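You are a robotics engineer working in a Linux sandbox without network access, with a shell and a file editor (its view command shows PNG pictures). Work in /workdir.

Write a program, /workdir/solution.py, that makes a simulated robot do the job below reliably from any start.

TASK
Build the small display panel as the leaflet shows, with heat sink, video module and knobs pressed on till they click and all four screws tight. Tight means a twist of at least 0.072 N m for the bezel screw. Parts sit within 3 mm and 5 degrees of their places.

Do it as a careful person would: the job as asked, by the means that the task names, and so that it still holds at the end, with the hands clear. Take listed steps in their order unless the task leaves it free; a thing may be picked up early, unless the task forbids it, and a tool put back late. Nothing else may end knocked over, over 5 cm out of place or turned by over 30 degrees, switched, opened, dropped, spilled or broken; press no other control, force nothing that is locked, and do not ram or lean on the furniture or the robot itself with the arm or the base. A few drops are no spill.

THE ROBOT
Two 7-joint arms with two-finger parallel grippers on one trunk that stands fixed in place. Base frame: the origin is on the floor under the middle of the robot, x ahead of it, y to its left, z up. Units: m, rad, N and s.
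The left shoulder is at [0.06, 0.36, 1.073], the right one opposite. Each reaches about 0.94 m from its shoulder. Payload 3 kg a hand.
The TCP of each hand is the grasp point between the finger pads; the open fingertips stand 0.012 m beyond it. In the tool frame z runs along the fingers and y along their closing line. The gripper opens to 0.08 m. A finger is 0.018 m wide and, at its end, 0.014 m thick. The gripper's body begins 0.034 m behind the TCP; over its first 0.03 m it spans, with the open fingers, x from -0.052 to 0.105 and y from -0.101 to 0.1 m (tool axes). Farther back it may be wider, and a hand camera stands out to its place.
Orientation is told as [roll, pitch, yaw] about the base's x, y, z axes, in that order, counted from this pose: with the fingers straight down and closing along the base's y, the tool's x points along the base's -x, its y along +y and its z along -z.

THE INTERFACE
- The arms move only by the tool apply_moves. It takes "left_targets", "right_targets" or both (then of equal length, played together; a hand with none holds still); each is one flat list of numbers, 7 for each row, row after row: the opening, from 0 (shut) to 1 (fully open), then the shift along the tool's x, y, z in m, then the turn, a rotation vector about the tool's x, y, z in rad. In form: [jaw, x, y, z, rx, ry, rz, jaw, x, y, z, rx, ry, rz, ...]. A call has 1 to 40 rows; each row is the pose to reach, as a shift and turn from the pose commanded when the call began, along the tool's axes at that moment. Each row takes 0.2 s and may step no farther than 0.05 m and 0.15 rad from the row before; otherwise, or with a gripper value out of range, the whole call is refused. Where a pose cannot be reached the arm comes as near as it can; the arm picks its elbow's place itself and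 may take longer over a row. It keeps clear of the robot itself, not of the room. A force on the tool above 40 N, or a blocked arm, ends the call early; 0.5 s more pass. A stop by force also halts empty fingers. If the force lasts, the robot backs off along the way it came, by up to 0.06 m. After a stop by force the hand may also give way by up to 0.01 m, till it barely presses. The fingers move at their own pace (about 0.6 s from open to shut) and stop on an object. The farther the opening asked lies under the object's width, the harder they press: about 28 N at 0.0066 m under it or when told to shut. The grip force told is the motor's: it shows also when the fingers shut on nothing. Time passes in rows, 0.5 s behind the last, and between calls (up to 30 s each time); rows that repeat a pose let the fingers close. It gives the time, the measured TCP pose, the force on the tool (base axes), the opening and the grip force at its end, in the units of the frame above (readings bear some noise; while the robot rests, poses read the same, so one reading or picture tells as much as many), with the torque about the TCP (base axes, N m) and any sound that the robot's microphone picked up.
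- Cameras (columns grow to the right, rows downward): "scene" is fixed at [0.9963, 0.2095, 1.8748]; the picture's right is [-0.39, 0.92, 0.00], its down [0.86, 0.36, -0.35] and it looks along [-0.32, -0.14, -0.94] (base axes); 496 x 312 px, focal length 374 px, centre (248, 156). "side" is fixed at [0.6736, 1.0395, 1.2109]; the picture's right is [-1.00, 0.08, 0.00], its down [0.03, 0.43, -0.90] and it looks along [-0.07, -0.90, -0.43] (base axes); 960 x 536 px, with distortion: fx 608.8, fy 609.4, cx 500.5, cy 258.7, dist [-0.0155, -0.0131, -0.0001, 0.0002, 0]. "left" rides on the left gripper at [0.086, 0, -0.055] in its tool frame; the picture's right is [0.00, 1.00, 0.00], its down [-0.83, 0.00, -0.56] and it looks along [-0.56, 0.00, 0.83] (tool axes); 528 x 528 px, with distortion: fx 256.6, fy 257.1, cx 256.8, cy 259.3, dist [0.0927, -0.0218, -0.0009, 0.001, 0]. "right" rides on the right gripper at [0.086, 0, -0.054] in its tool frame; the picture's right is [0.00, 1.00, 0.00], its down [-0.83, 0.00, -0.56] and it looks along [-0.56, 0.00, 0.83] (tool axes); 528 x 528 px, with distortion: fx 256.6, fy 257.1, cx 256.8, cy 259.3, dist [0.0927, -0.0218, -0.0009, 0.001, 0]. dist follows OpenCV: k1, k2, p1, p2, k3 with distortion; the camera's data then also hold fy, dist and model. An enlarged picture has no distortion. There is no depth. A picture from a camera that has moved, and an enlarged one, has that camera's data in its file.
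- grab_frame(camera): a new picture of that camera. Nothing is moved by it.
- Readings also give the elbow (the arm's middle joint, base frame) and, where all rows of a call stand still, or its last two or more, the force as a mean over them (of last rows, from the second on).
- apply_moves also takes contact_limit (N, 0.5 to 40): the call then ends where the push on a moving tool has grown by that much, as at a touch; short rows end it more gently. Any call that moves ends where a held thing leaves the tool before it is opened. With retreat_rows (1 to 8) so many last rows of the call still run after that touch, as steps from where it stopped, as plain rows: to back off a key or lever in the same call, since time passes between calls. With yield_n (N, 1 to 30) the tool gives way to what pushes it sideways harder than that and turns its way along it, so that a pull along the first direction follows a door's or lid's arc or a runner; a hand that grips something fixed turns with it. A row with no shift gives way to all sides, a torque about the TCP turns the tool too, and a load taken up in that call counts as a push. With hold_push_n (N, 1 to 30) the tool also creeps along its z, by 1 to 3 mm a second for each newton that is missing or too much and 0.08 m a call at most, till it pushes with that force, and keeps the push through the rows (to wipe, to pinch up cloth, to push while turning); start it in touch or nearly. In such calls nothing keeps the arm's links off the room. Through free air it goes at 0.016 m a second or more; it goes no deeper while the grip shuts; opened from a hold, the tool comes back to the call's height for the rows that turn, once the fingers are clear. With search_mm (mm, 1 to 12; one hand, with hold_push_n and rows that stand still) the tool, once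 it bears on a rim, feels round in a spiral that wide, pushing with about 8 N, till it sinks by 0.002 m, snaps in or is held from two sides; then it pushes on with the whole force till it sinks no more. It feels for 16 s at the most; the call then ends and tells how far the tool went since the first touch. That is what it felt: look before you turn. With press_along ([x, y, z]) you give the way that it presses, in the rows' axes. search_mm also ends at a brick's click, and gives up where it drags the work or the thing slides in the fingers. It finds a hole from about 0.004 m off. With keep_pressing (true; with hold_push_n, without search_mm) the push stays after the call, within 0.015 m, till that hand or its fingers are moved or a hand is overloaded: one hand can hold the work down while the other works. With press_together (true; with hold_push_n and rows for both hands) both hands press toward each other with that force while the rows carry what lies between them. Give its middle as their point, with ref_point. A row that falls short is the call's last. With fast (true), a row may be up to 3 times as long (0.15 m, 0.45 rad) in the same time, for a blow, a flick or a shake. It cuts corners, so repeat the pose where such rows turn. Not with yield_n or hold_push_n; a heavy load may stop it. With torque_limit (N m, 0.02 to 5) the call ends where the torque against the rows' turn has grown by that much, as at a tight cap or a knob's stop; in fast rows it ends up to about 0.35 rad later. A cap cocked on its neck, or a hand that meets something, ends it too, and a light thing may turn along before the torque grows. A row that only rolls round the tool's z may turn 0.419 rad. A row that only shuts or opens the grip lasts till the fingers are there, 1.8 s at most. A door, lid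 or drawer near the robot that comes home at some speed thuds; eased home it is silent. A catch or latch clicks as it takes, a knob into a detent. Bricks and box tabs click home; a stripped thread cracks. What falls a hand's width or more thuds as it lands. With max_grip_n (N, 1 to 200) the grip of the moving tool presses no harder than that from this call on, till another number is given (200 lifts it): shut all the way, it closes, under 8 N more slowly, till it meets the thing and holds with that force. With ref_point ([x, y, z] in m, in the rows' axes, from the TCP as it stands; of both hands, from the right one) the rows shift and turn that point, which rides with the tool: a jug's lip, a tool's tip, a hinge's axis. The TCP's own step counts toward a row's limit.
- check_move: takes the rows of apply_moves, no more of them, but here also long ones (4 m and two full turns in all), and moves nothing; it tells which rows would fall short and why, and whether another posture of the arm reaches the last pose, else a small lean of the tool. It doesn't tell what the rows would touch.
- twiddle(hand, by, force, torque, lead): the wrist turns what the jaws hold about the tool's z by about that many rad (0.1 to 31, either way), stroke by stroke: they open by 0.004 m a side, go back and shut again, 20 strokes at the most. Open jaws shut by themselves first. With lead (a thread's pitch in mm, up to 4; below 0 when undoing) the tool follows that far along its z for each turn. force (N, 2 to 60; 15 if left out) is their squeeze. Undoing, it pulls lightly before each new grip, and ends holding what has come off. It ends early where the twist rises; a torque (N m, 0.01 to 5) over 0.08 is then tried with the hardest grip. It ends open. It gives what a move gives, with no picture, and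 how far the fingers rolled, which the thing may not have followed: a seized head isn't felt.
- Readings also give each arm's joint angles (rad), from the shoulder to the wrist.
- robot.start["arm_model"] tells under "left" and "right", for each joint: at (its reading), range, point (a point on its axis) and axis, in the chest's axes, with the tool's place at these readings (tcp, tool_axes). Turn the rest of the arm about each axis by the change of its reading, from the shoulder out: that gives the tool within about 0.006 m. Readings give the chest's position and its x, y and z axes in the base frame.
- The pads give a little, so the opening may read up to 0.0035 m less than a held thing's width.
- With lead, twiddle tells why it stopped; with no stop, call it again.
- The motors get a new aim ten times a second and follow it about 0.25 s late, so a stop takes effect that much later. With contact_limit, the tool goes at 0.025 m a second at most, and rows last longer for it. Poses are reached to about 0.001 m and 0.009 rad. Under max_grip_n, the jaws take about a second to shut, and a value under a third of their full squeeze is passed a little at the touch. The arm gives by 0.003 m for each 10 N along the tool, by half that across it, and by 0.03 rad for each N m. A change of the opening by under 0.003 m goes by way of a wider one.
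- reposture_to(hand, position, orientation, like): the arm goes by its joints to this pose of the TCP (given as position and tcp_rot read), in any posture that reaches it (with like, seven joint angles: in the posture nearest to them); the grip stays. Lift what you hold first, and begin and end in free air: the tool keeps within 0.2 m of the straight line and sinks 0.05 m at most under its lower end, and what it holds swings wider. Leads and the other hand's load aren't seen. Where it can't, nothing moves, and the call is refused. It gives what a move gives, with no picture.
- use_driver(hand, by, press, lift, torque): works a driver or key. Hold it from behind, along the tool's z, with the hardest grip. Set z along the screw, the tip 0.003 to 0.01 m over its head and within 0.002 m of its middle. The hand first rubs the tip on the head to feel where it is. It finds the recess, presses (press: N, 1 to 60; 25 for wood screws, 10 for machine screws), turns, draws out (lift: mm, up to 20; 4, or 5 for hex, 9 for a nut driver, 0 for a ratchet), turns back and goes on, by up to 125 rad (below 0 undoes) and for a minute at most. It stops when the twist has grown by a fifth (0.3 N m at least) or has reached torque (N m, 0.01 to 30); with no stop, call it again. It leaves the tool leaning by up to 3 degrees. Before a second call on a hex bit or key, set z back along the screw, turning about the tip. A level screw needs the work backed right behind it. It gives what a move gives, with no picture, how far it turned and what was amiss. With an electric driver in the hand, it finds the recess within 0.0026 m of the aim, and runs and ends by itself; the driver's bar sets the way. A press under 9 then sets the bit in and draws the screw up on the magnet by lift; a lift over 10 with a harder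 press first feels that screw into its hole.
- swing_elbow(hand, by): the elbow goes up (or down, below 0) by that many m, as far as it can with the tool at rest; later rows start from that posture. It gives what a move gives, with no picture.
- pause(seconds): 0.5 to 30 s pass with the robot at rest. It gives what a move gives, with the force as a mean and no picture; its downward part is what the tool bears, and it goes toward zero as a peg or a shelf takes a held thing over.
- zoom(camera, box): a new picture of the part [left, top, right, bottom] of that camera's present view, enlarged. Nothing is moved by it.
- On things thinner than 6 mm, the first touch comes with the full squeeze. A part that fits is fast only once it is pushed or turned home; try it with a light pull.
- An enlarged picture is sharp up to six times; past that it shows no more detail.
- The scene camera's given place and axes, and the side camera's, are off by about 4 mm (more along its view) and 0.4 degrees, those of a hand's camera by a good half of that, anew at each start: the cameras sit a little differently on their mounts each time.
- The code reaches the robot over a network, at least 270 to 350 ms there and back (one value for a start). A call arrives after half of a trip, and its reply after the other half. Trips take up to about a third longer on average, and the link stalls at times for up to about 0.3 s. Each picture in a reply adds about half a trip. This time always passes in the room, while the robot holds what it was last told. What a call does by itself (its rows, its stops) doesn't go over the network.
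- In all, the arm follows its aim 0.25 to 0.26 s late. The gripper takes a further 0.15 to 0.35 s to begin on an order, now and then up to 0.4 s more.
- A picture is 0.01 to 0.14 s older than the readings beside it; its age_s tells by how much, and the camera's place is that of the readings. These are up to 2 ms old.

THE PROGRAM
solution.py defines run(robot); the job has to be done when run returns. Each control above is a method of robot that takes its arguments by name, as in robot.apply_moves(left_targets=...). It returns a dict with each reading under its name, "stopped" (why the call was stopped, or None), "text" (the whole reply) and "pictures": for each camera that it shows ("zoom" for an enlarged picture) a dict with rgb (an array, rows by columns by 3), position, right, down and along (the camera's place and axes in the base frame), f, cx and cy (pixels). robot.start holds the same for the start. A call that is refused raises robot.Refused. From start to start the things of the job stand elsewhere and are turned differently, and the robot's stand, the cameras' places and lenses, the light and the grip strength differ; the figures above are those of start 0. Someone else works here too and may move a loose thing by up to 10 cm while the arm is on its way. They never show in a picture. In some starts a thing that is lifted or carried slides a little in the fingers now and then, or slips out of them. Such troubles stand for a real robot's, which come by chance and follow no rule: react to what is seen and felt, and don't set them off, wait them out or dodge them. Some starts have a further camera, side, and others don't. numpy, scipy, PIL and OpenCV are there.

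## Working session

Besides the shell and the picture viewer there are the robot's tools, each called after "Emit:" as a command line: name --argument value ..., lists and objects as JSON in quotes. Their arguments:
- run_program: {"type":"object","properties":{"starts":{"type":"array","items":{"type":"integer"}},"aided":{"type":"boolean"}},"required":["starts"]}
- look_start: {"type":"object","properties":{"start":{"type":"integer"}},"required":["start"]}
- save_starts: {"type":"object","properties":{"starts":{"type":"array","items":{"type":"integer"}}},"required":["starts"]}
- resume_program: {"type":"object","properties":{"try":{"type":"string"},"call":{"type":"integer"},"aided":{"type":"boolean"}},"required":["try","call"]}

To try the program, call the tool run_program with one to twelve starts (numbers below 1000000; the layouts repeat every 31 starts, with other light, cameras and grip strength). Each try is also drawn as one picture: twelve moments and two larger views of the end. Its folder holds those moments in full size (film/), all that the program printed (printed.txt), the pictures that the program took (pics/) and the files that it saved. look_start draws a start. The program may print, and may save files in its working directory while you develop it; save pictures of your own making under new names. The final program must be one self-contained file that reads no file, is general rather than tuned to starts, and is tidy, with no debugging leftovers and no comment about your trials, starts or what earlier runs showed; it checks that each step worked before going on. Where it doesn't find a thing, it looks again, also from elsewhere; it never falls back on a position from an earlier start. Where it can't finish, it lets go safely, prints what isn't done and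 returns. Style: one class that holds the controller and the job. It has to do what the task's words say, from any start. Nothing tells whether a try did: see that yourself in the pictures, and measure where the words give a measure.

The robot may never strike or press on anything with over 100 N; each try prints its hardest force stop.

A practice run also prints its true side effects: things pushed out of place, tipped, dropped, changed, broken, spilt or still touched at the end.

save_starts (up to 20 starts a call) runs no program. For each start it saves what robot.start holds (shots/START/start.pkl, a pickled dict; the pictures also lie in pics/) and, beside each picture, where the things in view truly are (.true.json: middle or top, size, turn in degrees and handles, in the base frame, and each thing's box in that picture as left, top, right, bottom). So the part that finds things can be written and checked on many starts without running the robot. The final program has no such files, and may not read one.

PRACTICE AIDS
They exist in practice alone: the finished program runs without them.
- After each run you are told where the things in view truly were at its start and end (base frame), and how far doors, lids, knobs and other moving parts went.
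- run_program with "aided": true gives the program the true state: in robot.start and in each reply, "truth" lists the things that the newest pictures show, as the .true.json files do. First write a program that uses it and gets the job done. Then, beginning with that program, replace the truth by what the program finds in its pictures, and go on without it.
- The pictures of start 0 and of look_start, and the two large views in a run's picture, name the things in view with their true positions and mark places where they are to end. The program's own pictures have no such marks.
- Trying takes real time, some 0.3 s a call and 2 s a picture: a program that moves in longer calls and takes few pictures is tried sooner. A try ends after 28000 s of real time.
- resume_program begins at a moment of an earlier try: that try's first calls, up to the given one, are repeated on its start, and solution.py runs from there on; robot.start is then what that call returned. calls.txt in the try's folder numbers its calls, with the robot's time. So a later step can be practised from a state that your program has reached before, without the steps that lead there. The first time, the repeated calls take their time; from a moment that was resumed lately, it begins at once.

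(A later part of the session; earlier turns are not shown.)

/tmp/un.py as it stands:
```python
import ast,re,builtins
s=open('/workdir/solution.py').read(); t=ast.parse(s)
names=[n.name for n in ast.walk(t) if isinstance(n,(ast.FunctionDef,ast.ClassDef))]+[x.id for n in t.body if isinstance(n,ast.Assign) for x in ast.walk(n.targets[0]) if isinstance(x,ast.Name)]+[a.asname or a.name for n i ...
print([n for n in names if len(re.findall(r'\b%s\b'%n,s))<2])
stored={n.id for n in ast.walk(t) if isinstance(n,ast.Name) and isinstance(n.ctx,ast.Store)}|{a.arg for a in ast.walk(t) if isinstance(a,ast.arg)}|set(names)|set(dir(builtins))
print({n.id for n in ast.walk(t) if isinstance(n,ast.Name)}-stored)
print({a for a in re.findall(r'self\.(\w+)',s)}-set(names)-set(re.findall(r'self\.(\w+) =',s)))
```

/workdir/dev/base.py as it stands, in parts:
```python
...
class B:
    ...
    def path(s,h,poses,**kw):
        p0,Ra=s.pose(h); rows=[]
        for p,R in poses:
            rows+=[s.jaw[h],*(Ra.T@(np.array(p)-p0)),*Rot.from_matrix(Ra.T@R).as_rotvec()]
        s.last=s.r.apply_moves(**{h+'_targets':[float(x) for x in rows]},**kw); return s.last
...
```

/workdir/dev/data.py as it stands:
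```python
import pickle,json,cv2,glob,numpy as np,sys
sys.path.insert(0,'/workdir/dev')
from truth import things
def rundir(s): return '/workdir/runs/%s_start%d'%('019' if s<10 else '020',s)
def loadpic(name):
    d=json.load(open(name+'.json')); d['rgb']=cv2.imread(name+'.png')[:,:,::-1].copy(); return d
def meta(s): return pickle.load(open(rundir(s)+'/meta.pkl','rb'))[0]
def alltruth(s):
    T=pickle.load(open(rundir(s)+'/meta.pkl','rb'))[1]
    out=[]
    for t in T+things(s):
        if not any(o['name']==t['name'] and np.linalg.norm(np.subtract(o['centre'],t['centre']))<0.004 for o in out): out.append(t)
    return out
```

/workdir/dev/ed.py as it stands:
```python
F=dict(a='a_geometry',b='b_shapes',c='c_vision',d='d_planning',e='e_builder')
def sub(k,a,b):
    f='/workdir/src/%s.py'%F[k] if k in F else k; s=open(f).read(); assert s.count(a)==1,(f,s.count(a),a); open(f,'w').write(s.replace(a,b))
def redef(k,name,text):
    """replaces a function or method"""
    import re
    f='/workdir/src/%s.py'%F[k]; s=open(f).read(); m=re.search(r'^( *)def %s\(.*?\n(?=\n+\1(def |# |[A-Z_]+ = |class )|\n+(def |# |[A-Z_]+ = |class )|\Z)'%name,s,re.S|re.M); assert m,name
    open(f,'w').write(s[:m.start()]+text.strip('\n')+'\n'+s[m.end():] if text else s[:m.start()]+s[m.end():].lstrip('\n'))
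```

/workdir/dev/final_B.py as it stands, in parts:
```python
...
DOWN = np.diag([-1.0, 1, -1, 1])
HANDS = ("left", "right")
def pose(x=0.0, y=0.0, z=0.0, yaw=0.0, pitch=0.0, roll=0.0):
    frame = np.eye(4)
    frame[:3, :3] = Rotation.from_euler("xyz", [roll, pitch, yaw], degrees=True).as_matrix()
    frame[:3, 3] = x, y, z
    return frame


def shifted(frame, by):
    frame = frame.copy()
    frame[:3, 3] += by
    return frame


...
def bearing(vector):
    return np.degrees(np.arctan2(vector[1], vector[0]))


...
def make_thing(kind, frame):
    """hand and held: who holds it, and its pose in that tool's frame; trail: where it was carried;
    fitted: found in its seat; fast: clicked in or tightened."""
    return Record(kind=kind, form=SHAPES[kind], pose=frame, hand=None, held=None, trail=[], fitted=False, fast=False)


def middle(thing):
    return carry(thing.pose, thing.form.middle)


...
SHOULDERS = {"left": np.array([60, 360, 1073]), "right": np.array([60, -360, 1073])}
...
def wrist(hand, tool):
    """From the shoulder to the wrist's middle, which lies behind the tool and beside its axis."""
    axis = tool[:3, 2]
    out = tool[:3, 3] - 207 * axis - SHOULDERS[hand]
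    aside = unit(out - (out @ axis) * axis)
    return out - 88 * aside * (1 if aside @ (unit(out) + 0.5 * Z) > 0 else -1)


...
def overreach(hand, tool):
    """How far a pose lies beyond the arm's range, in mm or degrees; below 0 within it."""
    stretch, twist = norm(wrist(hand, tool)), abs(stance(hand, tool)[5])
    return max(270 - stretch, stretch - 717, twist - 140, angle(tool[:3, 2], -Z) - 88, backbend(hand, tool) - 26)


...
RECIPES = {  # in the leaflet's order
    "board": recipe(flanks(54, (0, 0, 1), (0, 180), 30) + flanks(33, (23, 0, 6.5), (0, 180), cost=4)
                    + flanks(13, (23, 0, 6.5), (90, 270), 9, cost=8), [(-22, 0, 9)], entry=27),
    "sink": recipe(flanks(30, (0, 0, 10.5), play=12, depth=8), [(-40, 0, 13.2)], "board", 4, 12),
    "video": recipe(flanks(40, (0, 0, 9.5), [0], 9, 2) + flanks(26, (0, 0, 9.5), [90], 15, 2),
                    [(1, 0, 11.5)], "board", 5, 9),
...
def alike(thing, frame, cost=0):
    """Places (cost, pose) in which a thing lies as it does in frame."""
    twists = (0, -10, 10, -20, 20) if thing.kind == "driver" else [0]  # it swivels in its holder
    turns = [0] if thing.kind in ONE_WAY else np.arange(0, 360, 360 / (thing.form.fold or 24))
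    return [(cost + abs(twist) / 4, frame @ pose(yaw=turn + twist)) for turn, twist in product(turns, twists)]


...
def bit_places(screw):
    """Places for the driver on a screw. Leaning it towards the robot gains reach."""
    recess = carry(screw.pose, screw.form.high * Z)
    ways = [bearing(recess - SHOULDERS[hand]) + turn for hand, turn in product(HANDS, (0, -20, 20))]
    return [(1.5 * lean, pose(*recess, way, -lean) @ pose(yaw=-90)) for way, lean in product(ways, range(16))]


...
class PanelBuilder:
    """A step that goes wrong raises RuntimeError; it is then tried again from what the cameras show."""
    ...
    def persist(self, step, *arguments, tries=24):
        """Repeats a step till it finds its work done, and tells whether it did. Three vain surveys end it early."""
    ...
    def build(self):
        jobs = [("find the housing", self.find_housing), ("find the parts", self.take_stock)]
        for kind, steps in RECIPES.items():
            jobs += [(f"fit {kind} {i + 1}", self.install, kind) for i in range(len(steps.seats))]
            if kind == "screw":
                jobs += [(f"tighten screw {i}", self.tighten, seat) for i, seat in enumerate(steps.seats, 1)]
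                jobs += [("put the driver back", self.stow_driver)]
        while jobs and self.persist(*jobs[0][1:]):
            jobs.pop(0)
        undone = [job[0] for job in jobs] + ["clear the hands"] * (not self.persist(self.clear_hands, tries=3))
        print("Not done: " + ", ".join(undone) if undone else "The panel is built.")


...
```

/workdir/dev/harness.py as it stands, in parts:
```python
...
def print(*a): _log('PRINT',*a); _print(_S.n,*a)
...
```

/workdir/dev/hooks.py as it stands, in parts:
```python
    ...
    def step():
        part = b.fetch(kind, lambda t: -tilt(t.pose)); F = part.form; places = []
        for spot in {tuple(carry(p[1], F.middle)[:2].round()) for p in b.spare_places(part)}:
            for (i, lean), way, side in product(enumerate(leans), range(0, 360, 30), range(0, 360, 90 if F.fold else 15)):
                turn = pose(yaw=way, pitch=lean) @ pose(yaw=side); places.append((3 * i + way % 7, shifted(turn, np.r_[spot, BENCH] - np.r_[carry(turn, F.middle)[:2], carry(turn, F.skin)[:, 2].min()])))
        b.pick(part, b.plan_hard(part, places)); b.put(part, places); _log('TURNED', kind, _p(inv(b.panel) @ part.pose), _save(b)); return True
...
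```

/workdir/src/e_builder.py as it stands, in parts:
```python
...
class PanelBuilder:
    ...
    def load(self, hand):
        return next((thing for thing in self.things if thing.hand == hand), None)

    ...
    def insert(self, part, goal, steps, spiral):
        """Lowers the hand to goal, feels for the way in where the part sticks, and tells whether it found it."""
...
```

```bash
cd /workdir; cat src/d_planning.py
```

```text
# ---------------------------------------------------------------- reach, room and grips

SHOULDERS = {"left": np.array([60, 360, 1073]), "right": np.array([60, -360, 1073])}
MID_TWIST = {"left": -45, "right": 45}
EYE = np.array([86, 0, -54.5])
FINGERTIP = 12.3
HIGH = BENCH + 305


def other_hand(hand):
    return HANDS[hand == HANDS[0]]


def stance(hand, tool):
    """A tool pose as place, lean and twist; the twist counts from the middle of the wrist's range."""
    lean = unit(np.cross(-Z, tool[:3, 2])) * angle(-Z, tool[:3, 2])
    closing = Rotation.from_rotvec(-lean, degrees=True).apply(tool[:3, 1])
    twist = bearing(closing) - 90 - bearing(tool[:3, 3] - SHOULDERS[hand]) - MID_TWIST[hand]
    return np.r_[tool[:3, 3], lean[:2], (twist + 180) % 360 - 180]


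def tool_pose(hand, values):
    """The reverse of stance."""
    yaw = values[5] + MID_TWIST[hand] + bearing(values[:3] - SHOULDERS[hand])
    return nudged(pose(*values[:3], yaw) @ DOWN, np.r_[0, 0, 0, np.radians(values[3:5]), 0])


def glide(stances, pace):
    """A stance for each row on the way through the stances, with a gentle start and end."""
    steps = np.abs(np.diff(stances, axis=0))
    turns = norm(steps[:, 3:5], axis=1) + steps[:, 5] + norm(steps[:, :2], axis=1) / 7
    rows = np.r_[0, np.cumsum(np.maximum(norm(steps[:, :3], axis=1) / 46, turns / 8.2))] / pace
    count = int(rows[-1] + 2.9)
    speeds = np.minimum(np.arange(count), np.arange(count)[::-1]).clip(0, 2) + 1
    marks = np.cumsum(speeds) * rows[-1] / speeds.sum()
    return np.column_stack([np.interp(marks, rows, column) for column in np.transpose(stances)])


def wrist(hand, tool):
    """From the shoulder to the wrist's middle, which lies behind the tool and beside its axis."""
    axis = tool[:3, 2]
    out = tool[:3, 3] - 207 * axis - SHOULDERS[hand]
    aside = unit(out - (out @ axis) * axis)
    return out - 88 * aside * (1 if aside @ (unit(out) + 0.5 * Z) > 0 else -1)


def backbend(hand, tool):
    """By how much the wrist bends backwards, if the elbow is up."""
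    out, upper_arm, forearm = wrist(hand, tool), 327, 393
    cosine = (out @ out + forearm ** 2 - upper_arm ** 2) / (2 * forearm * norm(out))
    frame = pose(yaw=bearing(out), pitch=angle(out, Z) + np.degrees(np.arccos(min(cosine, 1))) + 12)
    return angle(frame[:3, 2], tool[:3, 2]) if frame[:3, 0] @ tool[:3, 2] < -0.15 else 0


def overreach(hand, tool):
    """How far a pose lies beyond the arm's range, in mm or degrees; below 0 within it."""
    stretch, twist = norm(wrist(hand, tool)), abs(stance(hand, tool)[5])
    return max(270 - stretch, stretch - 717, twist - 140, angle(tool[:3, 2], -Z) - 88, backbend(hand, tool) - 26)


def strain(hand, tool, leeway=0.0):
    """How awkward a pose is for the arm; infinite where it is out of reach."""
    if overreach(hand, tool) > leeway:
        return np.inf
    stretch, twist = norm(wrist(hand, tool)) - leeway, stance(hand, tool)[5]
    return 5 / (719 - stretch) + (twist / 120) ** 2 + angle(tool[:3, 2], -Z) / 15


def arm_parts(hand, tool, jaw):
    out = wrist(hand, tool)
    forearm = pose(*SHOULDERS[hand] + out, bearing(-out), angle(-out, Z))
    fingers = [make_thing("finger", tool @ pose(y=side * jaw / 2, yaw=90 - side * 90)) for side in (1, -1)]
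    return fingers + [make_thing("palm", tool), make_thing("forearm", forearm)]


def clearance(movers, scene, limit):
    """The least distance of the movers from the bench and the scene, or limit where that is less."""
    for mover in movers:
        points, centre = carry(mover.pose, mover.form.skin), middle(mover)
        limit = min(limit, points[:, 2].min() - BENCH)
        for thing in scene:
            if limit > -10 and norm(middle(thing) - centre) < mover.form.radius + thing.form.radius + limit:
                limit = distance(thing, points, limit).min()
                limit = distance(mover, carry(thing.pose, thing.form.skin), limit).min()
    return limit


def in_sight(tool, place, radius, screens):
    """Whether a hand's camera has a free and near view of a level disc."""
    eye = carry(tool, EYE)
    x, y, z = carry(inv(tool), place) - EYE
    if not (-0.85 * z < x < 0.1 * z and abs(y) < 0.7 * z and norm([x, y, z]) < 420):
        return False
    ends = place + radius * np.array([X, Y, -X, -Y, 0 * Z])
    return not any(hidden(screen, ends + unit(eye - ends), eye).any() for screen in screens)


def viewpoints(place, span):
    """Tool poses that show the place from about span mm away, each with a cost."""
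    options = []
    for way, slant, lean, stretch in product(range(0, 360, 20), (8, 22, 36, 50, 64), (0, 20, 40), (1, 1.35, 1.8)):
        if 0 < slant - lean < 38:
            eye = place + stretch * span * carry(pose(yaw=way, pitch=-slant), Z)
            options.append((abs(slant - 28) / 30 + 2 * stretch, pose(*eye, way, -lean) @ DOWN @ pose(*-EYE)))
    return options


def flanks(width, place, turns=(0,), play=0, depth=0, cost=0):
    """Pairs of faces to grip: best at place, but also up to play mm along and depth mm down from it."""
    return [Record(width=width, frame=pose(*place, turn), play=play, depth=depth, cost=cost) for turn in turns]


def pinch(flank, pitch, side, along=0.0, bite=4.0, down=0.0, roll=0.0, skew=0.0, slack=7.0):
    """A grip whose pads hold the place bite mm from their end; side -1 or 1 puts it near a corner."""
    lower = down * flank.depth + flank.width / 2 * abs(np.tan(np.radians(roll)))
    frame = (flank.frame @ pose(along * flank.play, 0, -lower, skew, 0, roll) @ pose(pitch=pitch) @ DOWN
             @ pose(side * (bite - 9), 0, bite - FINGERTIP))
    awry = abs(roll) + abs(skew)
    cost = (flank.cost + abs(pitch) / 15 + abs(side + np.clip(pitch / 15, -1, 1)) / 2 + 3 * abs(along)
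            + (4 - bite) + (7 - slack) + awry / 8)
    return Record(cost=cost, width=flank.width, gape=flank.width + slack + awry / 4, frame=frame)


def recipe(faces, seats=(), base=None, entry=6, push=0, grips=()):
    """How a thing is handled.

    seats: its places in the housing; base: the part that it is aimed by;
    entry: how far over its place it may first touch; push: N to click it in.
    """
    grips = list(grips)
    for flank, pitch in product(faces, range(-50, 51, 5)):
        low_corner = np.clip(-pitch / 15, -1, 1)
        grips += [pinch(flank, pitch, low_corner, along) for along in ((0, -0.6, 0.6) if flank.play > 8 else [0])]
        if flank.width < 10:
            grips += [pinch(flank, pitch, side, bite=2.6) for side in {0, -low_corner}]
    return Record(faces=faces, grips=sorted(grips, key=lambda grip: grip.cost), seats=[pose(*seat) for seat in seats],
                  base=base, entry=entry, push=push)


DRIVER_GRIPS = [Record(cost=0, width=42, gape=62, frame=pose(0, -pitch / 9, 200 + pitch / 9, 90, -pitch) @ DOWN)
                for pitch in range(40, 71, 5)]
RECIPES = {  # in the leaflet's order
    "board": recipe(flanks(54, (0, 0, 1), (0, 180), 30) + flanks(33, (23, 0, 6.5), (0, 180), cost=4)
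                    + flanks(13, (23, 0, 6.5), (90, 270), 9, cost=8), [(-22, 0, 9)], entry=27),
    "sink": recipe(flanks(30, (0, 0, 10.5), play=12, depth=8), [(-40, 0, 13.2)], "board", 4, 12),
    "video": recipe(flanks(40, (0, 0, 9.5), [0], 9, 2) + flanks(26, (0, 0, 9.5), [90], 15, 2),
                    [(1, 0, 11.5)], "board", 5, 9),
    "speaker": recipe(flanks(34, (0, 0, 11.5), play=6, depth=8), [(51, 0, 4)], "board"),
    "display": recipe(flanks(56, (0, 0, 6), (0, 180), 40, 3), [(0, 0, 29.3)], entry=7),
    "bezel": recipe([flank for y in (-41.7, 41.7) for flank in flanks(33, (0, y, 4.3), (0, 180), 40)],
                    [(0, 0, 40)], entry=21),
    "screw": recipe(flanks(9, (0, 0, 13.2)), [(*at, 39.2) for at in HOLES], "bezel", 7),
    "driver": recipe([], entry=64, grips=DRIVER_GRIPS),
    "knob": recipe(flanks(30, (0, 0, 13), play=6, depth=9), [(*at, 47) for at in SHAFTS], "bezel", 13, 10),
}


def snag(hand, tool, grip, scene):
    """How deep the fingers would shut into something that lies between them and their part."""
    return -clearance(arm_parts(hand, tool, grip.width + 1)[:2], scene, 0)


def optimum(effort, limits, rounds):
    return differential_evolution(effort, limits, popsize=rounds // 8, maxiter=rounds, tol=0, polish=False).x


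def contrive(hand, thing, flank, quarter, scene):
    """Searches a quarter turn for a grip on a thing in a tight spot or on its back, as near its top as can be."""
    def grip_for(values):
        grip = pinch(flank, *values[1:])
        grip.frame = pose(yaw=quarter + values[0] * (not thing.form.fold)) @ grip.frame
        return grip

    def effort(values):
        grip = grip_for(values)
        tool = thing.pose @ grip.frame
        excess = max(overreach(hand, tool) + 0.5, angle(tool[:3, 2], -Z) - 60)
        if excess > 0:
            return 200 + excess
        lack = 3 - clearance(arm_parts(hand, tool, grip.gape), scene + [thing], 3) + snag(hand, tool, grip, scene)
        return grip.cost + lack * min(lack, 5)

    roll, skew = (20, 12) if thing.form.radius < 30 else (6, 1)
    limits = [(-45, 45), (-180, 180), (-1, 1), (-1, 1), (2, 4), (0, 1), (-roll, roll), (-skew, skew), (4, 7)]
    return grip_for(optimum(effort, limits, 50))


def stroke(hand, thing, scene):
    """Searches for a stroke of a fingertip on a thing that draws it into the open and into reach."""
    points, rings = carry(thing.pose, thing.form.skin), ((thing.form.radius + 12, 0), (60, 35), (100, 35))
    top = points[points[:, 2] > points[:, 2].max() - 0.8]
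    halo = middle(thing) + [out * heading(a) + up * Z for (out, up), a in product(rings, range(0, 360, 15))]

    def stroke_for(values):
        side, share, x, y, jaw, way = values[3:]
        touch = (1 - share) * top.mean(0) + share * top[(top @ heading(side)).argmax()]
        if distance(thing, touch[None], 2)[0] > 1:
            touch = top[norm(top - touch, axis=1).argmin()]
        start = tool_pose(hand, np.r_[touch, values[:3]]) @ pose(x, y + np.sign(y) * jaw / 2, -FINGERTIP)
        shifts = np.outer((0, 15, 40), heading(way))
        tools = [shifted(start, shift) for shift in shifts]
        if (excess := max(overreach(hand, tool) for tool in tools) + 1) > 0:
            return Record(effort=2000 + excess, room=-1)
        room = clearance([part for tool in tools for part in arm_parts(hand, tool, jaw)], scene, 2)
        drawn = [make_thing(thing.kind, shifted(thing.pose, shift + 3 * Z)) for shift in shifts[1:]]
        lack = 2 - room - clearance(drawn, scene, 0) - clearance(arm_parts(hand, start, jaw)[:2], [thing], 0)
        crowd = np.any([distance(other, halo + shifts[-1], 1) < 0 for other in scene], 0).sum()
        far = min(norm(middle(drawn[-1]) - shoulder) for shoulder in SHOULDERS.values())
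        effort = 40 * lack + crowd + far / 20 + max(far - 880, 0) ** 2 / 30 + strain(hand, start) + share
        return Record(effort=effort, room=room, hand=hand, jaw=jaw, start=start, shift=shifts[-1])

    limits = [(-40, 40), (-40, 40), (-135, 135), (0, 360), (0, 0.7), (-9, 9), (-14, 14), (0, 70), (0, 360)]
    return stroke_for(optimum(lambda values: stroke_for(values).effort, limits, 80))


def alike(thing, frame, cost=0):
    """Places (cost, pose) in which a thing lies as it does in frame."""
    twists = (0, -10, 10, -20, 20) if thing.kind == "driver" else [0]  # it swivels in its holder
    turns = [0] if thing.kind in ONE_WAY else np.arange(0, 360, 360 / (thing.form.fold or 24))
    return [(cost + abs(twist) / 4, frame @ pose(yaw=turn + twist)) for turn, twist in product(turns, twists)]


def rests(thing, spot):
    """Ways (cost, pose) to set a thing down on the bench: so that it tips upright, or else onto its side."""
    form, places = thing.form, []
    leans = {0: 0, 12: 2, 24: 5, 36: 9, 45: 14, 90: 24, 97: 26, 104: 29, 180: 60}
    if form.radius > 30:  # the fingertips reach below a flat part
        leans, spot = {0: 0}, spot + 4 * Z
    for lean, cost in ({0: 0, 78: 24, 90: 27} if thing.kind == "screw" else leans).items():
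        sides = range(0, 360, 90 if form.fold else 15) if lean % 180 else [0]
        for way, side in product(range(0, 360, 30 if lean else 15), sides):
            away = abs(way - 180) * (45 < lean < 135)  # its top should face the robot
            if away < 100:
                places.append((cost + away / 30, resting(form, pose(yaw=way, pitch=lean) @ pose(yaw=side), spot)))
    return places


def bit_places(screw):
    """Places for the driver on a screw. Leaning it towards the robot gains reach."""
    recess = carry(screw.pose, screw.form.high * Z)
    ways = [bearing(recess - SHOULDERS[hand]) + turn for hand, turn in product(HANDS, (0, -20, 20))]
    return [(1.5 * lean, pose(*recess, way, -lean) @ pose(yaw=-90)) for way, lean in product(ways, range(16))]


def holder_places(hand, home):
    """Places for the driver in its holder, which has a little play."""
    across = unit(np.cross(home[:3, 3] - SHOULDERS[hand], Z))
    return [(abs(twist) + 3 * lean, nudged(home @ pose(yaw=twist), np.r_[0, 0, 0, np.radians(lean) * across]))
            for twist, lean in product((0, -7, 7), np.arange(0, 4.1, 0.5))]


def sparing_reach(load, places, height, stretch):
    """The places for a held thing, dearer where the arm is stretched beyond so many mm at a height over them."""
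    return [(cost + max(norm(wrist(load.hand, shifted(frame @ inv(load.held), height * Z))) - stretch, 0), frame)
            for cost, frame in places]


def best_place(hand, places, grip, jaw, scene, bound=np.inf, leeway=0.0):
    """Of the places for a thing, the one where the grip has most ease and room, with its cost."""
    best = None
    rated = [(cost + strain(hand, frame @ grip, leeway / 2), frame) for cost, frame in places if cost < bound]
    for cost, frame in sorted(rated, key=lambda pair: pair[0]):
        if cost >= bound - 0.2:
            break
        room = clearance(arm_parts(hand, frame @ grip, jaw), scene, 3)
        if room + leeway > 0.2 and cost + (3 - room) ** 2 / 2 < bound:
            bound, best = cost + (3 - room) ** 2 / 2, frame
    return (np.inf, None) if best is None else (bound, best)
```

```bash
cd /workdir; cat dev/mk.py; ls dev; grep -n -i -A6 '"screw"\|"bezel"\|"finger"\|"palm"' src/b_shapes.py | cut -c1-170 | head -80; grep -n "HOLES =\|SHAFTS =" src/*.py; cat runs/046_start167/printed.txt | uniq -c; ls runs/046_start167; wc -l runs/046_start167/calls.txt; grep -l twiddle runs/*/calls.txt | head
```

```text
"""mk.py [final | RUNDIR CALL] [-m 'code of main']"""
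import sys,glob
a=sys.argv[1:]; main=None
if '-m' in a: i=a.index('-m'); main=a[i+1]; a=a[:i]
s=''.join(open(f).read() for f in sorted(glob.glob('/workdir/src/*.py')))
if a!=['final']:
    h=open('/workdir/dev/hooks.py').read()
    if main: h+='def _main(b):\n'+''.join('    '+l+'\n' for l in main.split('\n'))
    h+='_STATE=%r; _CALL=%s\n'%((open(glob.glob('/workdir/runs/%s*/state%s.txt'%(a[0],a[1]))[0]).read(),a[1]) if a else (None,0))
    import pickle,time
    h+='_SEED=%d; _STARTS=%r\n'%(time.time()%1e5,{round(float(d['left_position'][0]*1e3+d['right_position'][1]*7e3),1):i for i in range(20) for d in [pickle.load(open('/workdir/shots/%d/start.pkl'%i,'rb'))]})
    s+=open('/workdir/dev/harness.py').read().replace('#HOOKS\n',h)
compile(s,'s','exec'); open('/workdir/solution.py','w').write(s)
all.sh
ba.py
base.py
base2.py
bf.py
big_bezel.pkl
big_board.pkl
big_display.pkl
big_holder.pkl
big_leaflet.pkl
big_rest.pkl
big_screwdriver.pkl
big_tray.pkl
bits.pkl
cal.pkl
cal0.npy
cal0.py
collect.py
data.py
dry.py
dry2.py
e1.py
e2.py
e3.py
ed.py
feat.py
feat2.py
final_A.py
final_B.py
harness.py
hooks.py
layout0.pkl
layout1.pkl
layout10.pkl
layout11.pkl
layout12.pkl
layout13.pkl
layout14.pkl
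layout15.pkl
layout16.pkl
layout17.pkl
layout18.pkl
layout19.pkl
layout2.pkl
layout3.pkl
layout4.pkl
layout5.pkl
layout6.pkl
layout7.pkl
layout8.pkl
layout9.pkl
lg
lib.py
lookstats.py
m_stuck.txt
main_drop.txt
main_drop2.txt
mc.py
mk.py
mont.py
patches.pkl
rehunt.py
rehunt2.py
relook.py
show.py
smoke.py
t1.py
t10.py
t11.py
t12.py
t13.py
t14.py
t15.py
t16.py
t17.py
t18.py
t19.py
t2.py
t20.py
t21.py
t3.py
t4.py
t5.py
t6.py
t7.py
t8.py
t9.py
tb.py
tb2.py
tb3.py
tb4.py
th.py
truth.py
vis.py
windows.pkl
windows2.pkl
85:ONE_WAY = ("display", "bezel")  # these look the same either way round, but go in the way they are laid out
86-HOLES = [(109, -42), (109, 42), (-109, -42), (-109, 42)]
87-SHAFTS = [(-98, 0), (98, 0)]
88-
89-
90-def round_shapes():
91-    sides = outline(post(14.75, 0.2, 11.9), DARK, 3, ends=[-Z]) + outline(post(14.56, 11.9, 16.6), ANY, 2, ends=[Z])
src/b_shapes.py:86:HOLES = [(109, -42), (109, 42), (-109, -42), (-109, 42)]
src/b_shapes.py:87:SHAFTS = [(-98, 0), (98, 0)]
     24 Setback: no hand can grip the driver
      1 Not done: tighten screw 1, tighten screw 2, tighten screw 3, tighten screw 4, put the driver back, fit knob 1, fit knob 2
calls.txt
film
film.png
pics
printed.txt
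solution.py
518 runs/046_start167/calls.txt
runs/007_start0/calls.txt
runs/009_start0/calls.txt
```

View /workdir/runs/046_start167/film.png

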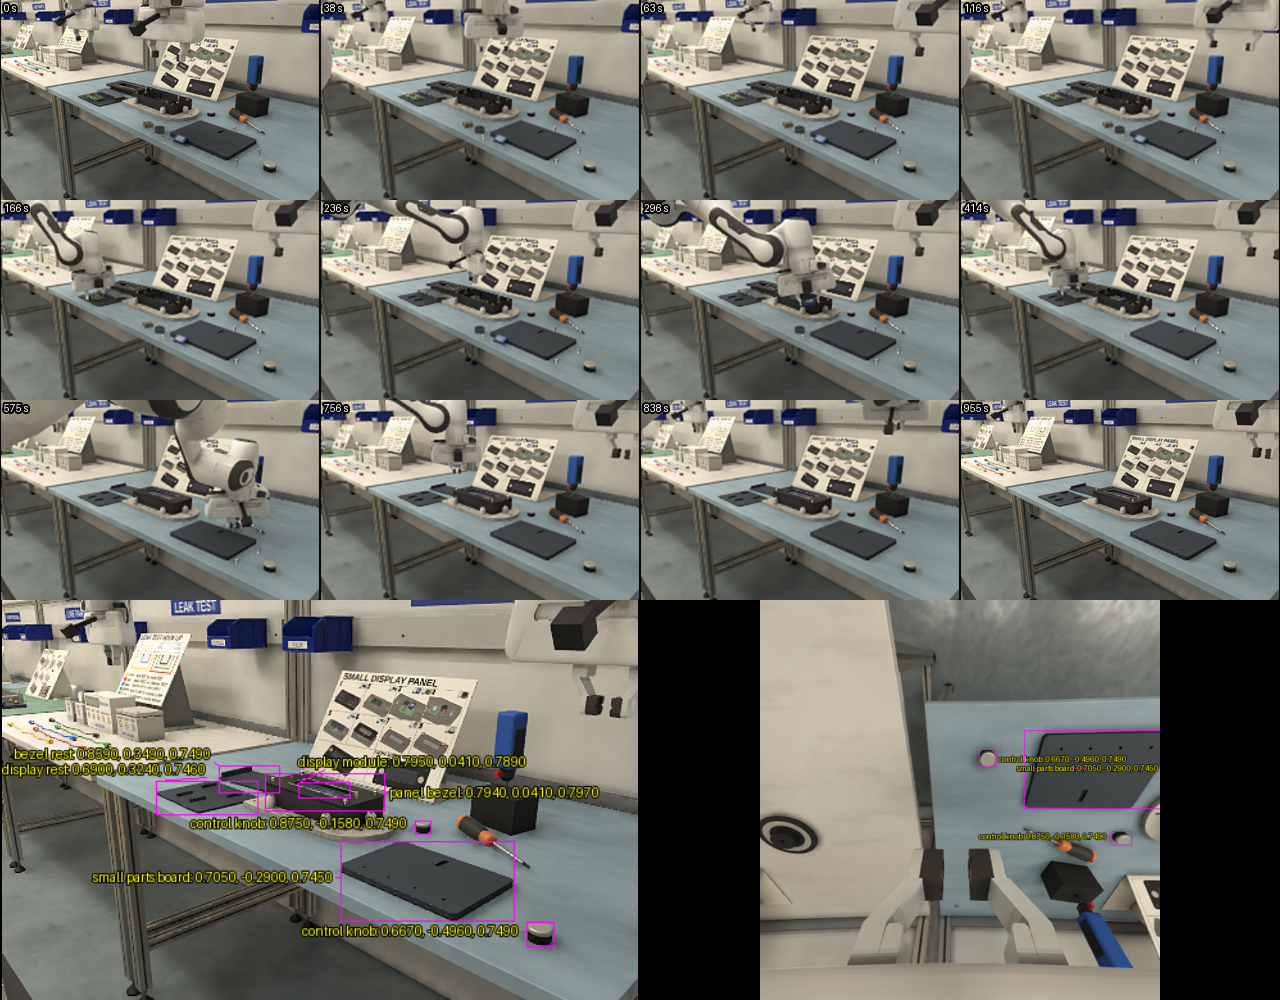

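```bash
cd /workdir; for r in 007 009; do grep -i -n "twid\|rolled" runs/${r}_start0/printed.txt | cut -c1-420 | head -8; grep -n twiddle runs/${r}_start0/solution.py | cut -c1-200; done; sed -n 90,189p src/b_shapes.py | cut -c1-150; cat dev/dry.py | head -40
```

```text
49:tw t 213.5 None [0.7022, 0.1986, 0.8141] [-0.007, -0.007, 2.264] F [0.15, 0.07, -0.03] M [0.03, -0.01, -0.01] w 0.015 0.0 {'fingers rolled': 19.199, 'strokes': 7}
55:tw t 282.4 None [0.7021, 0.1985, 0.8143] [0.001, 0.019, -1.937] F [0.06, -0.18, -0.06] M [-0.01, -0.01, -0.03] w 0.0155 0.1 {'fingers rolled': 13.596, 'strokes': 7}
61:tw t 353.4 None [0.7021, 0.1987, 0.814] [-0.012, -0.011, 2.243] F [0.24, 0.12, 0.07] M [0.01, 0.02, -0.01] w 0.0147 0.0 {'fingers rolled': 17.802, 'strokes': 7}
107:        b.last=robot.twiddle(hand=h,by=25,force=15,torque=0.1,lead=0.8); b.say(h,'tw'); b.tip(h,'b%d'%k,44); b.tr(h,'bezel screw')
28:tw t 392.0 None [0.7029, 0.1994, 0.8144] [-0.016, -0.011, 2.601] F [0.17, -0.08, -0.1] M [0.01, -0.01, 0.0] w 0.014 0.1 {'fingers rolled': 3.002, 'strokes': 2}
102:    b.last=robot.twiddle(hand=h,by=3,force=60,torque=1.0,lead=0.8); b.say(h,'tw')
def round_shapes():
    sides = outline(post(14.75, 0.2, 11.9), DARK, 3, ends=[-Z]) + outline(post(14.56, 11.9, 16.6), ANY, 2, ends=[Z])
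    seam = circle(14.57, 11.9, LIGHT, 48, face=-Z) + circle(14.57, 11.9, DARK, 48, face=Z)
    knob = shape([post(14.7, 0, 17), post(13.5, 17, 18)], sides + seam + moved(circle(3.5, 0, ANY, 16), DOWN), 0.8, 0)
    rims = circle(16.9, 15, ANY, 24) + moved(circle(16.9, -0.1, ANY, 24), DOWN)
    speaker = shape([post(17, 0, 15)], outline(post(16.9, 0.1, 15), ANY, 3) + circle(15.4, 15, DARK, 48) + rims, 0.6, 0)
    head, crown = post(4.7, 12, 14.7), circle(3.62, 15.7, LIGHT, 24) + circle(2.85, 15.7, DARK, 24)
    ends = circle(3.7, 15.7, ANY, 20, face=Z) + circle(1.75, 0, ANY, 16, face=-Z)
    screw = shape([head, post(3.6, 14, 15.7), post(2.4, 0, 12)],
                  outline(head, ANY, 1) + outline(post(2.35, 1, 11.7), ANY, 0.7, ends=()) + crown + ends, 0.3, 0)
    return dict(knob=knob, speaker=speaker, screw=screw)


def module_shapes():
    body, label = block(12.9, 19.9, 5.3, 12.85, corner=1), rectangle(8.04, 13.05, 14, WARM, 2)
    plug = outline(block(3.9, 13.9, 0, 5.3, corner=1), DARK, 2)
    video = shape([body, block(4, 14, 0, 14)], outline(body, BLUE, 3) + label + plug, 1.2, 2)
    rows = np.linspace(-13.58, 13.58, 6)
    tips = [edge for x, y in product(rows, repeat=2) for edge in rectangle(1.42, 1.42, 13, LIGHT, 3, x, y)]
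    comb = [edge for y in rows for edge in rectangle(5, 1.42, 15, LIGHT, 3, -8, y) if abs(edge[3]) > 0.5]
    combs = [edge for turn in range(0, 360, 90) for edge in moved(comb, pose(yaw=turn, pitch=90))]
    sink = shape([block(15, 15, 0, 13)], tips + combs + rectangle(14.8, 14.8, 0.2, ANY, 2.5, face=-Z)
                 + moved(rectangle(14.8, 14.8, -0.2, ANY, 2.5), DOWN), 0.6, 4)
    return dict(video=video, sink=sink)


def large_shapes():
    plate, socket = block(48, 27, 0, 1.6, corner=2), block(6.57, 16.45, 1.6, 6.1, 23)
    marks = (circle(4, 1.6, WARM, 16, 42, 14) + circle(4, 1.6, WARM, 16, -42, -21)
             + rectangle(11.15, 11.15, 2.8, RED, 4, -18) + outline(socket, LIGHT, 3))
    board = shape([plate, socket, block(1, 17.5, 1.6, 6.1, -1.5), block(1, 17.5, 1.6, 6.1, -34.5),
                   block(3, 13, 1.6, 10, -44, 5)], outline(plate, GREEN, 4) + marks, 1.6)
    body = block(78, 28, 0, 9.3)
    display = shape([body], outline(body, ANY, 8) + rectangle(76.2, 26.1, 9.3, BLUE, 4), 2, 2)
    bars = [block(125, 16.3, 0, 6, 0, y, 8) for y in (-41.7, 41.7)] + [block(25.2, 50, 0, 6, x) for x in (-99.8, 99.8)]
    trim = rectangle(76.7, 27.7, 6.3, LIGHT, 5, corner=3) + rectangle(74.6, 25.6, 6.3, DARK, 5, corner=1)
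    bezel = shape(bars, outline(block(125, 58, 0, 6, corner=12), DARK, 10) + trim, 2.2, 2)
    return dict(board=board, display=display, bezel=bezel)


def housing_shapes():
    walls = [block(120, 1.5, 0, 39, 0, y) for y in (-56.5, 56.5)] + [block(1.5, 53, 0, 39, x) for x in (-123.5, 123.5)]
    inside = ([block(125, 58, 0, 4, corner=12), post(20.5, 0, 9.5, 51)] + [post(7, 0, 38.1, *at) for at in HOLES]
              + [block(4.5, 31.5, 0, 35, x) for x in (-77.3, 77.3)] + [post(3, 0, 60, *at) for at in SHAFTS]
              + [block(8, 8, 0, 33, *at) for at in SHAFTS]
              + [block(1, 3, 0, 30, *at) for at in product((-60, 60), (-52, 52))])
    inserts = [edge for at in HOLES for edge in outline(post(5.5, 38.1, 39, *at), WARM, 1.4)]
    housing = shape(walls + inside, inserts + rectangle(125, 58, 39, DARK, 10, corner=12, face=Z), 1.8, 2)
    posts = [post(10, 0, 26, *at) for at in [*product((-85, 85), (-68.5, 68.5)), (-135.5, 0), (135.5, 0)]]
    nest = shape([block(125, 87.5, -14, 0, -34), post(87.5, -14, 0, 91.5)] + posts)
    return dict(housing=housing, nest=nest)


def bench_shapes():
    tray, rest, holder = block(110, 80, 0, 11, corner=10), block(100, 80, 0, 4, corner=10), block(52, 35, 0, 70)
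    plain = {kind: shape([body], outline(body, DARK, 6), 3, 2)
             for kind, body in dict(tray=tray, rest=rest, holder=holder).items()}
    steps = [block(210, 96 - 7 * i, 0, 20 * i + 20, 0, 7 * i + 1) for i in range(14)]
    leaflet = shape(steps, [edge for edge in rectangle(210, 96, 0, WARM, 5) if edge[1] < 0], 3)
    neck, handle, cap = post(13.5, 100, 122), post(17, 142, 186), post(16.8, 186, 201)
    sides = outline(post(2.9, 12, 99), WARM, 4, ()) + outline(handle, DARK, 4, ())
    screwdriver = shape([post(2.9, -4, 99), neck, post(15, 122, 142), handle, cap],
                        sides + outline(neck, WARM, 4) + outline(cap, WARM, 4), 3, 0)
    unknown = shape([block(700, 400, -14, 90), block(700, 200, -14, 255, 0, 280)])  # room for what is not yet seen
    stand = shape([block(100, 55, -19, -4)])
    return dict(plain, leaflet=leaflet, screwdriver=screwdriver, unknown=unknown, stand=stand)


def driver_shapes():
    bars = rectangle(5, 1.1, 220, LIGHT, 1.4) + rectangle(1.1, 5, 220, LIGHT, 1.4)
    cross = [edge for edge in bars if norm(edge[:2]) > 2.2]
    solids = [block(21, 21, 118, 214, corner=7), block(18.5, 18.5, 114.5, 217.5, corner=7), post(14, 86, 219.8),
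              post(34, 98, 106), post(2.9, 0, 86)]
    driver = shape(solids, rounded_outline(block(21.05, 21.05, 112, 220, corner=6.73), BLUE, 4) + cross, 1.5, 4)
    shaft = [post(2.9, 7.5, 19), post(3.3, 21, 32)]
    sides = [edge for part in shaft for edge in outline(part, ANY, 0.8, ends=())]
    return dict(driver=driver, bit=shape(shaft, sides + cone(0.9, 2.8, 0.5, 6, 0.5), 0.5, 0))


def robot_shapes():
    finger = shape([block(9, 7, -5, 12.3, 0, 7), block(9.5, 10, -14, -5, 0, 10), block(10.5, 12.8, -33, -14, 0, 12.8)])
    body = [block(13.5, 101, -38, -33.5), block(18.5, 101.5, -48, -37), block(23, 102, -62, -48),
            block(32, 103, -105, -62), block(12.5, 17, -85, -44.5, -40), post(50, -270, -105)]
    camera = [block(8, 15, -62, -48.5, 96), block(18, 15, -85, -56, 91), block(27, 15, -100, -68, 52)]
    palm = shape(body + camera)
    return dict(finger=finger, palm=palm, forearm=shape([post(62, -55, 250)]))


SHAPES = {**round_shapes(), **module_shapes(), **large_shapes(), **housing_shapes(), **bench_shapes(),
          **driver_shapes(), **robot_shapes()}


def make_thing(kind, frame):
    """hand and held: who holds it, and its pose in that tool's frame; trail: where it was carried;
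    fitted: found in its seat; fast: clicked in or tightened."""
    return Record(kind=kind, form=SHAPES[kind], pose=frame, hand=None, held=None, trail=[], fitted=False, fast=False)


def middle(thing):
    return carry(thing.pose, thing.form.middle)
from lib import *
import time,os,lib
G=lib.__dict__
def layout(s):
    f='/workdir/dev/layout%d.pkl'%s
    if not os.path.exists(f):
        Q,M=pickle.load(open('cal.pkl','rb'))[s]; L=[('housing',Q),('nest',Q)]
        for k in LARGE:
            P=pickle.load(open('big_%s.pkl'%k,'rb'))[s]; L.append((k,P))
            if k=='holder': L.append(('driver',shifted(P,5*Z)))
            if k=='bezel': L.append(('stand',P))
        for t in alltruth(s):
            k=NAME.get(t['name'])
            if k in SMALL:
                c=np.array(t['centre'])*1e3; F=SHAPES[k]; P=pose(*c[:2],t['foot_top_z'][0]*1e3,t['yaw'] or 0)
                vs=[make_view(loadpic(rundir(s)+'/'+f),h,M[h]) for n,i,h,f,_,tt in meta(s) if NAME.get(n,n)==k and tt and norm(np.array(tt['centre'])*1e3-c)<4]
                if vs and (t['tilt']>3 or k=='video'):
                    r=locate(F,vs[:1],attitudes(F,c,[0,80] if k=='screw' else [0,15,30,90]),5,(20,0.5,10)); P=r.pose
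                    if t['tilt']>3: print(s,k,t['tilt'],round(tilt(P)),r.quality.round(2),t['centre'],t['foot_top_z'])
                L.append((k,P))
        pickle.dump(L,open(f,'wb'))
    return pickle.load(open(f,'rb'))
class Dry(PanelBuilder):
    def __init__(b,s):
        b.robot=Fake(); b.robot.Refused=ValueError; b.reading={}; b.aim={}; b.jaw={h:80 for h in HANDS}; b.lost={}; b.surveys=1; b.driver_home=None
        for h in HANDS: setpose(b,h,pose(430,1.35*SHOULDERS[h][1],HIGH)@DOWN)
        b.things=[make_thing(*x) for x in layout(s)]; b.panel=b.things[0].pose; b.out=[]; b.n=0
    def find_housing(b): return True
    def survey(b): b.surveys+=1
    def send(b,h,poses,**o):
        prev=b.aim[h]
        for p in poses:
            d=difference(prev,p); prev=p; assert norm(d[:3])<50 and norm(d[3:])<0.15,d
        b.n+=len(poses); l=b.load(h); setpose(b,h,shifted(poses[-1],2*Z*('contact_limit' in o and l is not None)),b.w if l else None)
        if l: l.pose=b.aim[h]@l.held; l.fast=bool(RECIPES[l.kind].push)
        return 'torque grew' if 'torque_limit' in o else 'x' if o.get('contact_limit')==2.5 else ''
    def close_on(b,p,h,g,st): b.jaw[h]=0; b.w=g.width-1; p.held=inv(g.frame); p.hand=h; b.out.append('%s:%s%d/%d'%(p.kind[:3],h[0],round(180-tilt(g.frame)),round(180-tilt(b.aim[h]))))
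    def zoom(b,h,*a): return Record(pose=b.aim[h]@pose(*EYE))
    close_up=zoom
    def look(b,h,p):
```

```bash
cd /workdir/dev; cat > /tmp/q.py <<'E'
import sys; sys.path.insert(0,'/workdir/dev')
from lib import *
L=pickle.load(open('layout12.pkl','rb'))
things=[make_thing(*x) for x in L]; panel=things[0].pose
drv=[t for t in things if t.kind=='driver'][0]
print(drv.pose[:3,3].round(), bearing(drv.pose[:3,0]), panel[:3,3].round(), bearing(panel[:3,0]), norm(middle(drv)-SHOULDERS['right']), bearing(middle(drv)-SHOULDERS['right']))
for pitch in (50,60,65,70,75,80,85):
  for back in (pitch/9, 15, 20, 25):
    g=pose(0,-back,200+pitch/9,90,-pitch)@DOWN
    best=min((overreach('right',f@g),norm(wrist('right',f@g))) for c,f in alike(drv,drv.pose))
    up=min((overreach('right',f@g),norm(wrist('right',f@g))) for c,f in alike(drv,shifted(drv.pose,84*Z)))
    sc=[round(min(overreach('right',f@g) for c,f in bit_places(make_thing('screw',panel@s)) if c<10),1) for s in RECIPES['screw'].seats]
    print(pitch,round(back),np.round(best,1),np.round(up,1),sc)
E
python3 /tmp/q.py
```

```text
[1022. -244.  745.] 78.84750021456878 [795.  40. 754.] -89.97942784334977 992.9979568139779 6.890618332227813
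50 6 [ 33.3 750.3] [ 31.6 748.6] [-26, -26, -26, -26]
50 15 [ 23.8 740.8] [ 22.2 739.2] [-26, -26, -26, -26]
50 20 [ 18.9 735.9] [ 17.2 734.2] [-26, -26, -26, -26]
50 25 [ 13.9 730.9] [ 12.2 729.2] [-26, -26, -26, -26]
60 7 [ 27.8 744.8] [ 21.9 738.9] [-26, -26, -26, np.float64(-25.0)]
60 15 [ 19.5 736.5] [ 13.6 730.6] [-26, -26, -26, -26]
60 20 [ 14.6 731.6] [  8.6 725.6] [-26, -26, -26, -26]
60 25 [  9.6 726.6] [  3.6 720.6] [-26, -26, -26, -26]
65 7 [ 27.7 744.7] [ 20.3 737.3] [np.float64(-23.0), np.float64(-23.0), np.float64(-23.0), np.float64(-21.7)]
65 15 [ 20.2 737.2] [ 12.5 729.5] [np.float64(-23.0), np.float64(-23.0), np.float64(-23.0), np.float64(-23.0)]
65 20 [ 15.3 732.3] [  7.5 724.5] [np.float64(-23.0), np.float64(-23.0), np.float64(-23.0), np.float64(-23.0)]
65 25 [ 10.4 727.4] [  2.6 719.6] [np.float64(-23.0), np.float64(-23.0), np.float64(-23.0), np.float64(-23.0)]
70 8 [ 27. 744.] [ 20.3 737.3] [np.float64(-18.0), np.float64(-18.0), np.float64(-18.0), np.float64(-18.0)]
70 15 [ 20.2 737.2] [ 13.2 730.2] [np.float64(-18.0), np.float64(-18.0), np.float64(-18.0), np.float64(-18.0)]
70 20 [ 15.5 732.5] [  8.3 725.3] [np.float64(-18.0), np.float64(-18.0), np.float64(-18.0), np.float64(-18.0)]
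70 25 [ 10.7 727.7] [  3.3 720.3] [np.float64(-18.0), np.float64(-18.0), np.float64(-18.0), np.float64(-18.0)]
75 8 [ 26.9 743.9] [ 19.6 736.6] [np.float64(-13.0), np.float64(-13.0), np.float64(-13.0), np.float64(-13.0)]
75 15 [ 20.6 737.6] [ 13.3 730.3] [np.float64(-13.0), np.float64(-13.0), np.float64(-13.0), np.float64(-8.5)]
75 20 [ 15.8 732.8] [  8.5 725.5] [np.float64(-13.0), np.float64(-13.0), np.float64(-13.0), np.float64(-7.1)]
75 25 [ 11.1 728.1] [  3.8 720.8] [np.float64(-13.0), np.float64(-13.0), np.float64(-13.0), np.float64(-7.0)]
80 9 [ 26.8 743.8] [ 19.5 736.5] [np.float64(-8.0), np.float64(-8.0), np.float64(-8.0), np.float64(-6.3)]
80 15 [ 21. 738.] [ 13.7 730.7] [np.float64(-8.0), np.float64(-8.0), np.float64(-8.0), np.float64(-4.0)]
80 20 [ 16.2 733.2] [  8.9 725.9] [np.float64(-8.0), np.float64(-8.0), np.float64(-8.0), np.float64(-3.0)]
80 25 [ 11.5 728.5] [  4.1 721.1] [np.float64(-8.0), np.float64(-8.0), np.float64(-8.0), np.float64(-4.0)]
85 9 [ 26.2 743.2] [ 19.4 736.4] [np.float64(-3.0), np.float64(-3.0), np.float64(14.9), np.float64(-1.4)]
85 15 [ 20.9 737.9] [ 14.1 731.1] [np.float64(-3.0), np.float64(-3.0), np.float64(15.6), np.float64(-0.7)]
85 20 [ 16.1 733.1] [  9.3 726.3] [np.float64(-3.0), np.float64(-3.0), np.float64(16.2), np.float64(1.4)]
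85 25 [ 11.4 728.4] [  4.6 721.6] [np.float64(-3.0), np.float64(-3.0), np.float64(16.9), np.float64(-0.9)]
```

```bash
cd /workdir; python3 - <<'E'
import sys; sys.path.insert(0,'dev')
from ed import *
sub('e','''        while jobs and self.persist(*jobs[0][1:]):
            jobs.pop(0)
        undone = [job[0] for job in jobs] + ["clear the hands"] * (not self.persist(self.clear_hands, tries=3))
''','''        undone = []
        while jobs:
            name, step, *arguments = jobs.pop(0)
            if not self.persist(step, *arguments):
                undone.append(name)
                if step != self.stow_driver or any(map(self.load, HANDS)):  # a fallen driver holds up no later step
                    break
        undone += [job[0] for job in jobs] + ["clear the hands"] * (not self.persist(self.clear_hands, tries=3))
''')
E
python3 dev/mk.py final; diff solution.py dev/final_B.py; python3 /tmp/un.py; awk 'length>120' solution.py | wc -l
python3 - <<'E'
import sys; sys.path.insert(0,'/workdir')
import solution as S
class R: Refused=KeyError
def trial(fail,holding=False):
    b=S.PanelBuilder.__new__(S.PanelBuilder); b.robot=R; b.things=[]; done=[]
    if holding:
        d=S.make_thing('driver',S.pose()); d.hand='right'; b.things=[d]
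    b.persist=lambda step,*a,tries=0:(done.append(step.__name__),step.__name__!=fail)[1]
    b.build(); print('  ',len(done),done[-4:])
trial(None); trial('stow_driver'); trial('stow_driver',True); trial('tighten'); trial('clear_hands')
E
cp solution.py dev/final_C.py
```

```text
1723,1730c1723,1725
<         undone = []
<         while jobs:
<             name, step, *arguments = jobs.pop(0)
<             if not self.persist(step, *arguments):
<                 undone.append(name)
<                 if step != self.stow_driver or any(map(self.load, HANDS)):  # a fallen driver holds up no later step
<                     break
<         undone += [job[0] for job in jobs] + ["clear the hands"] * (not self.persist(self.clear_hands, tries=3))
---
>         while jobs and self.persist(*jobs[0][1:]):
>             jobs.pop(0)
>         undone = [job[0] for job in jobs] + ["clear the hands"] * (not self.persist(self.clear_hands, tries=3))
['run', '__init__']
{'setback'}
set()
0
The panel is built.
   20 ['stow_driver', 'install', 'install', 'clear_hands']
Not done: put the driver back
   20 ['stow_driver', 'install', 'install', 'clear_hands']
Not done: put the driver back, fit knob 1, fit knob 2
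   18 ['tighten', 'tighten', 'stow_driver', 'clear_hands']
Not done: tighten screw 1, tighten screw 2, tighten screw 3, tighten screw 4, put the driver back, fit knob 1, fit knob 2
   14 ['install', 'install', 'tighten', 'clear_hands']
Not done: clear the hands
   20 ['stow_driver', 'install', 'install', 'clear_hands']
```

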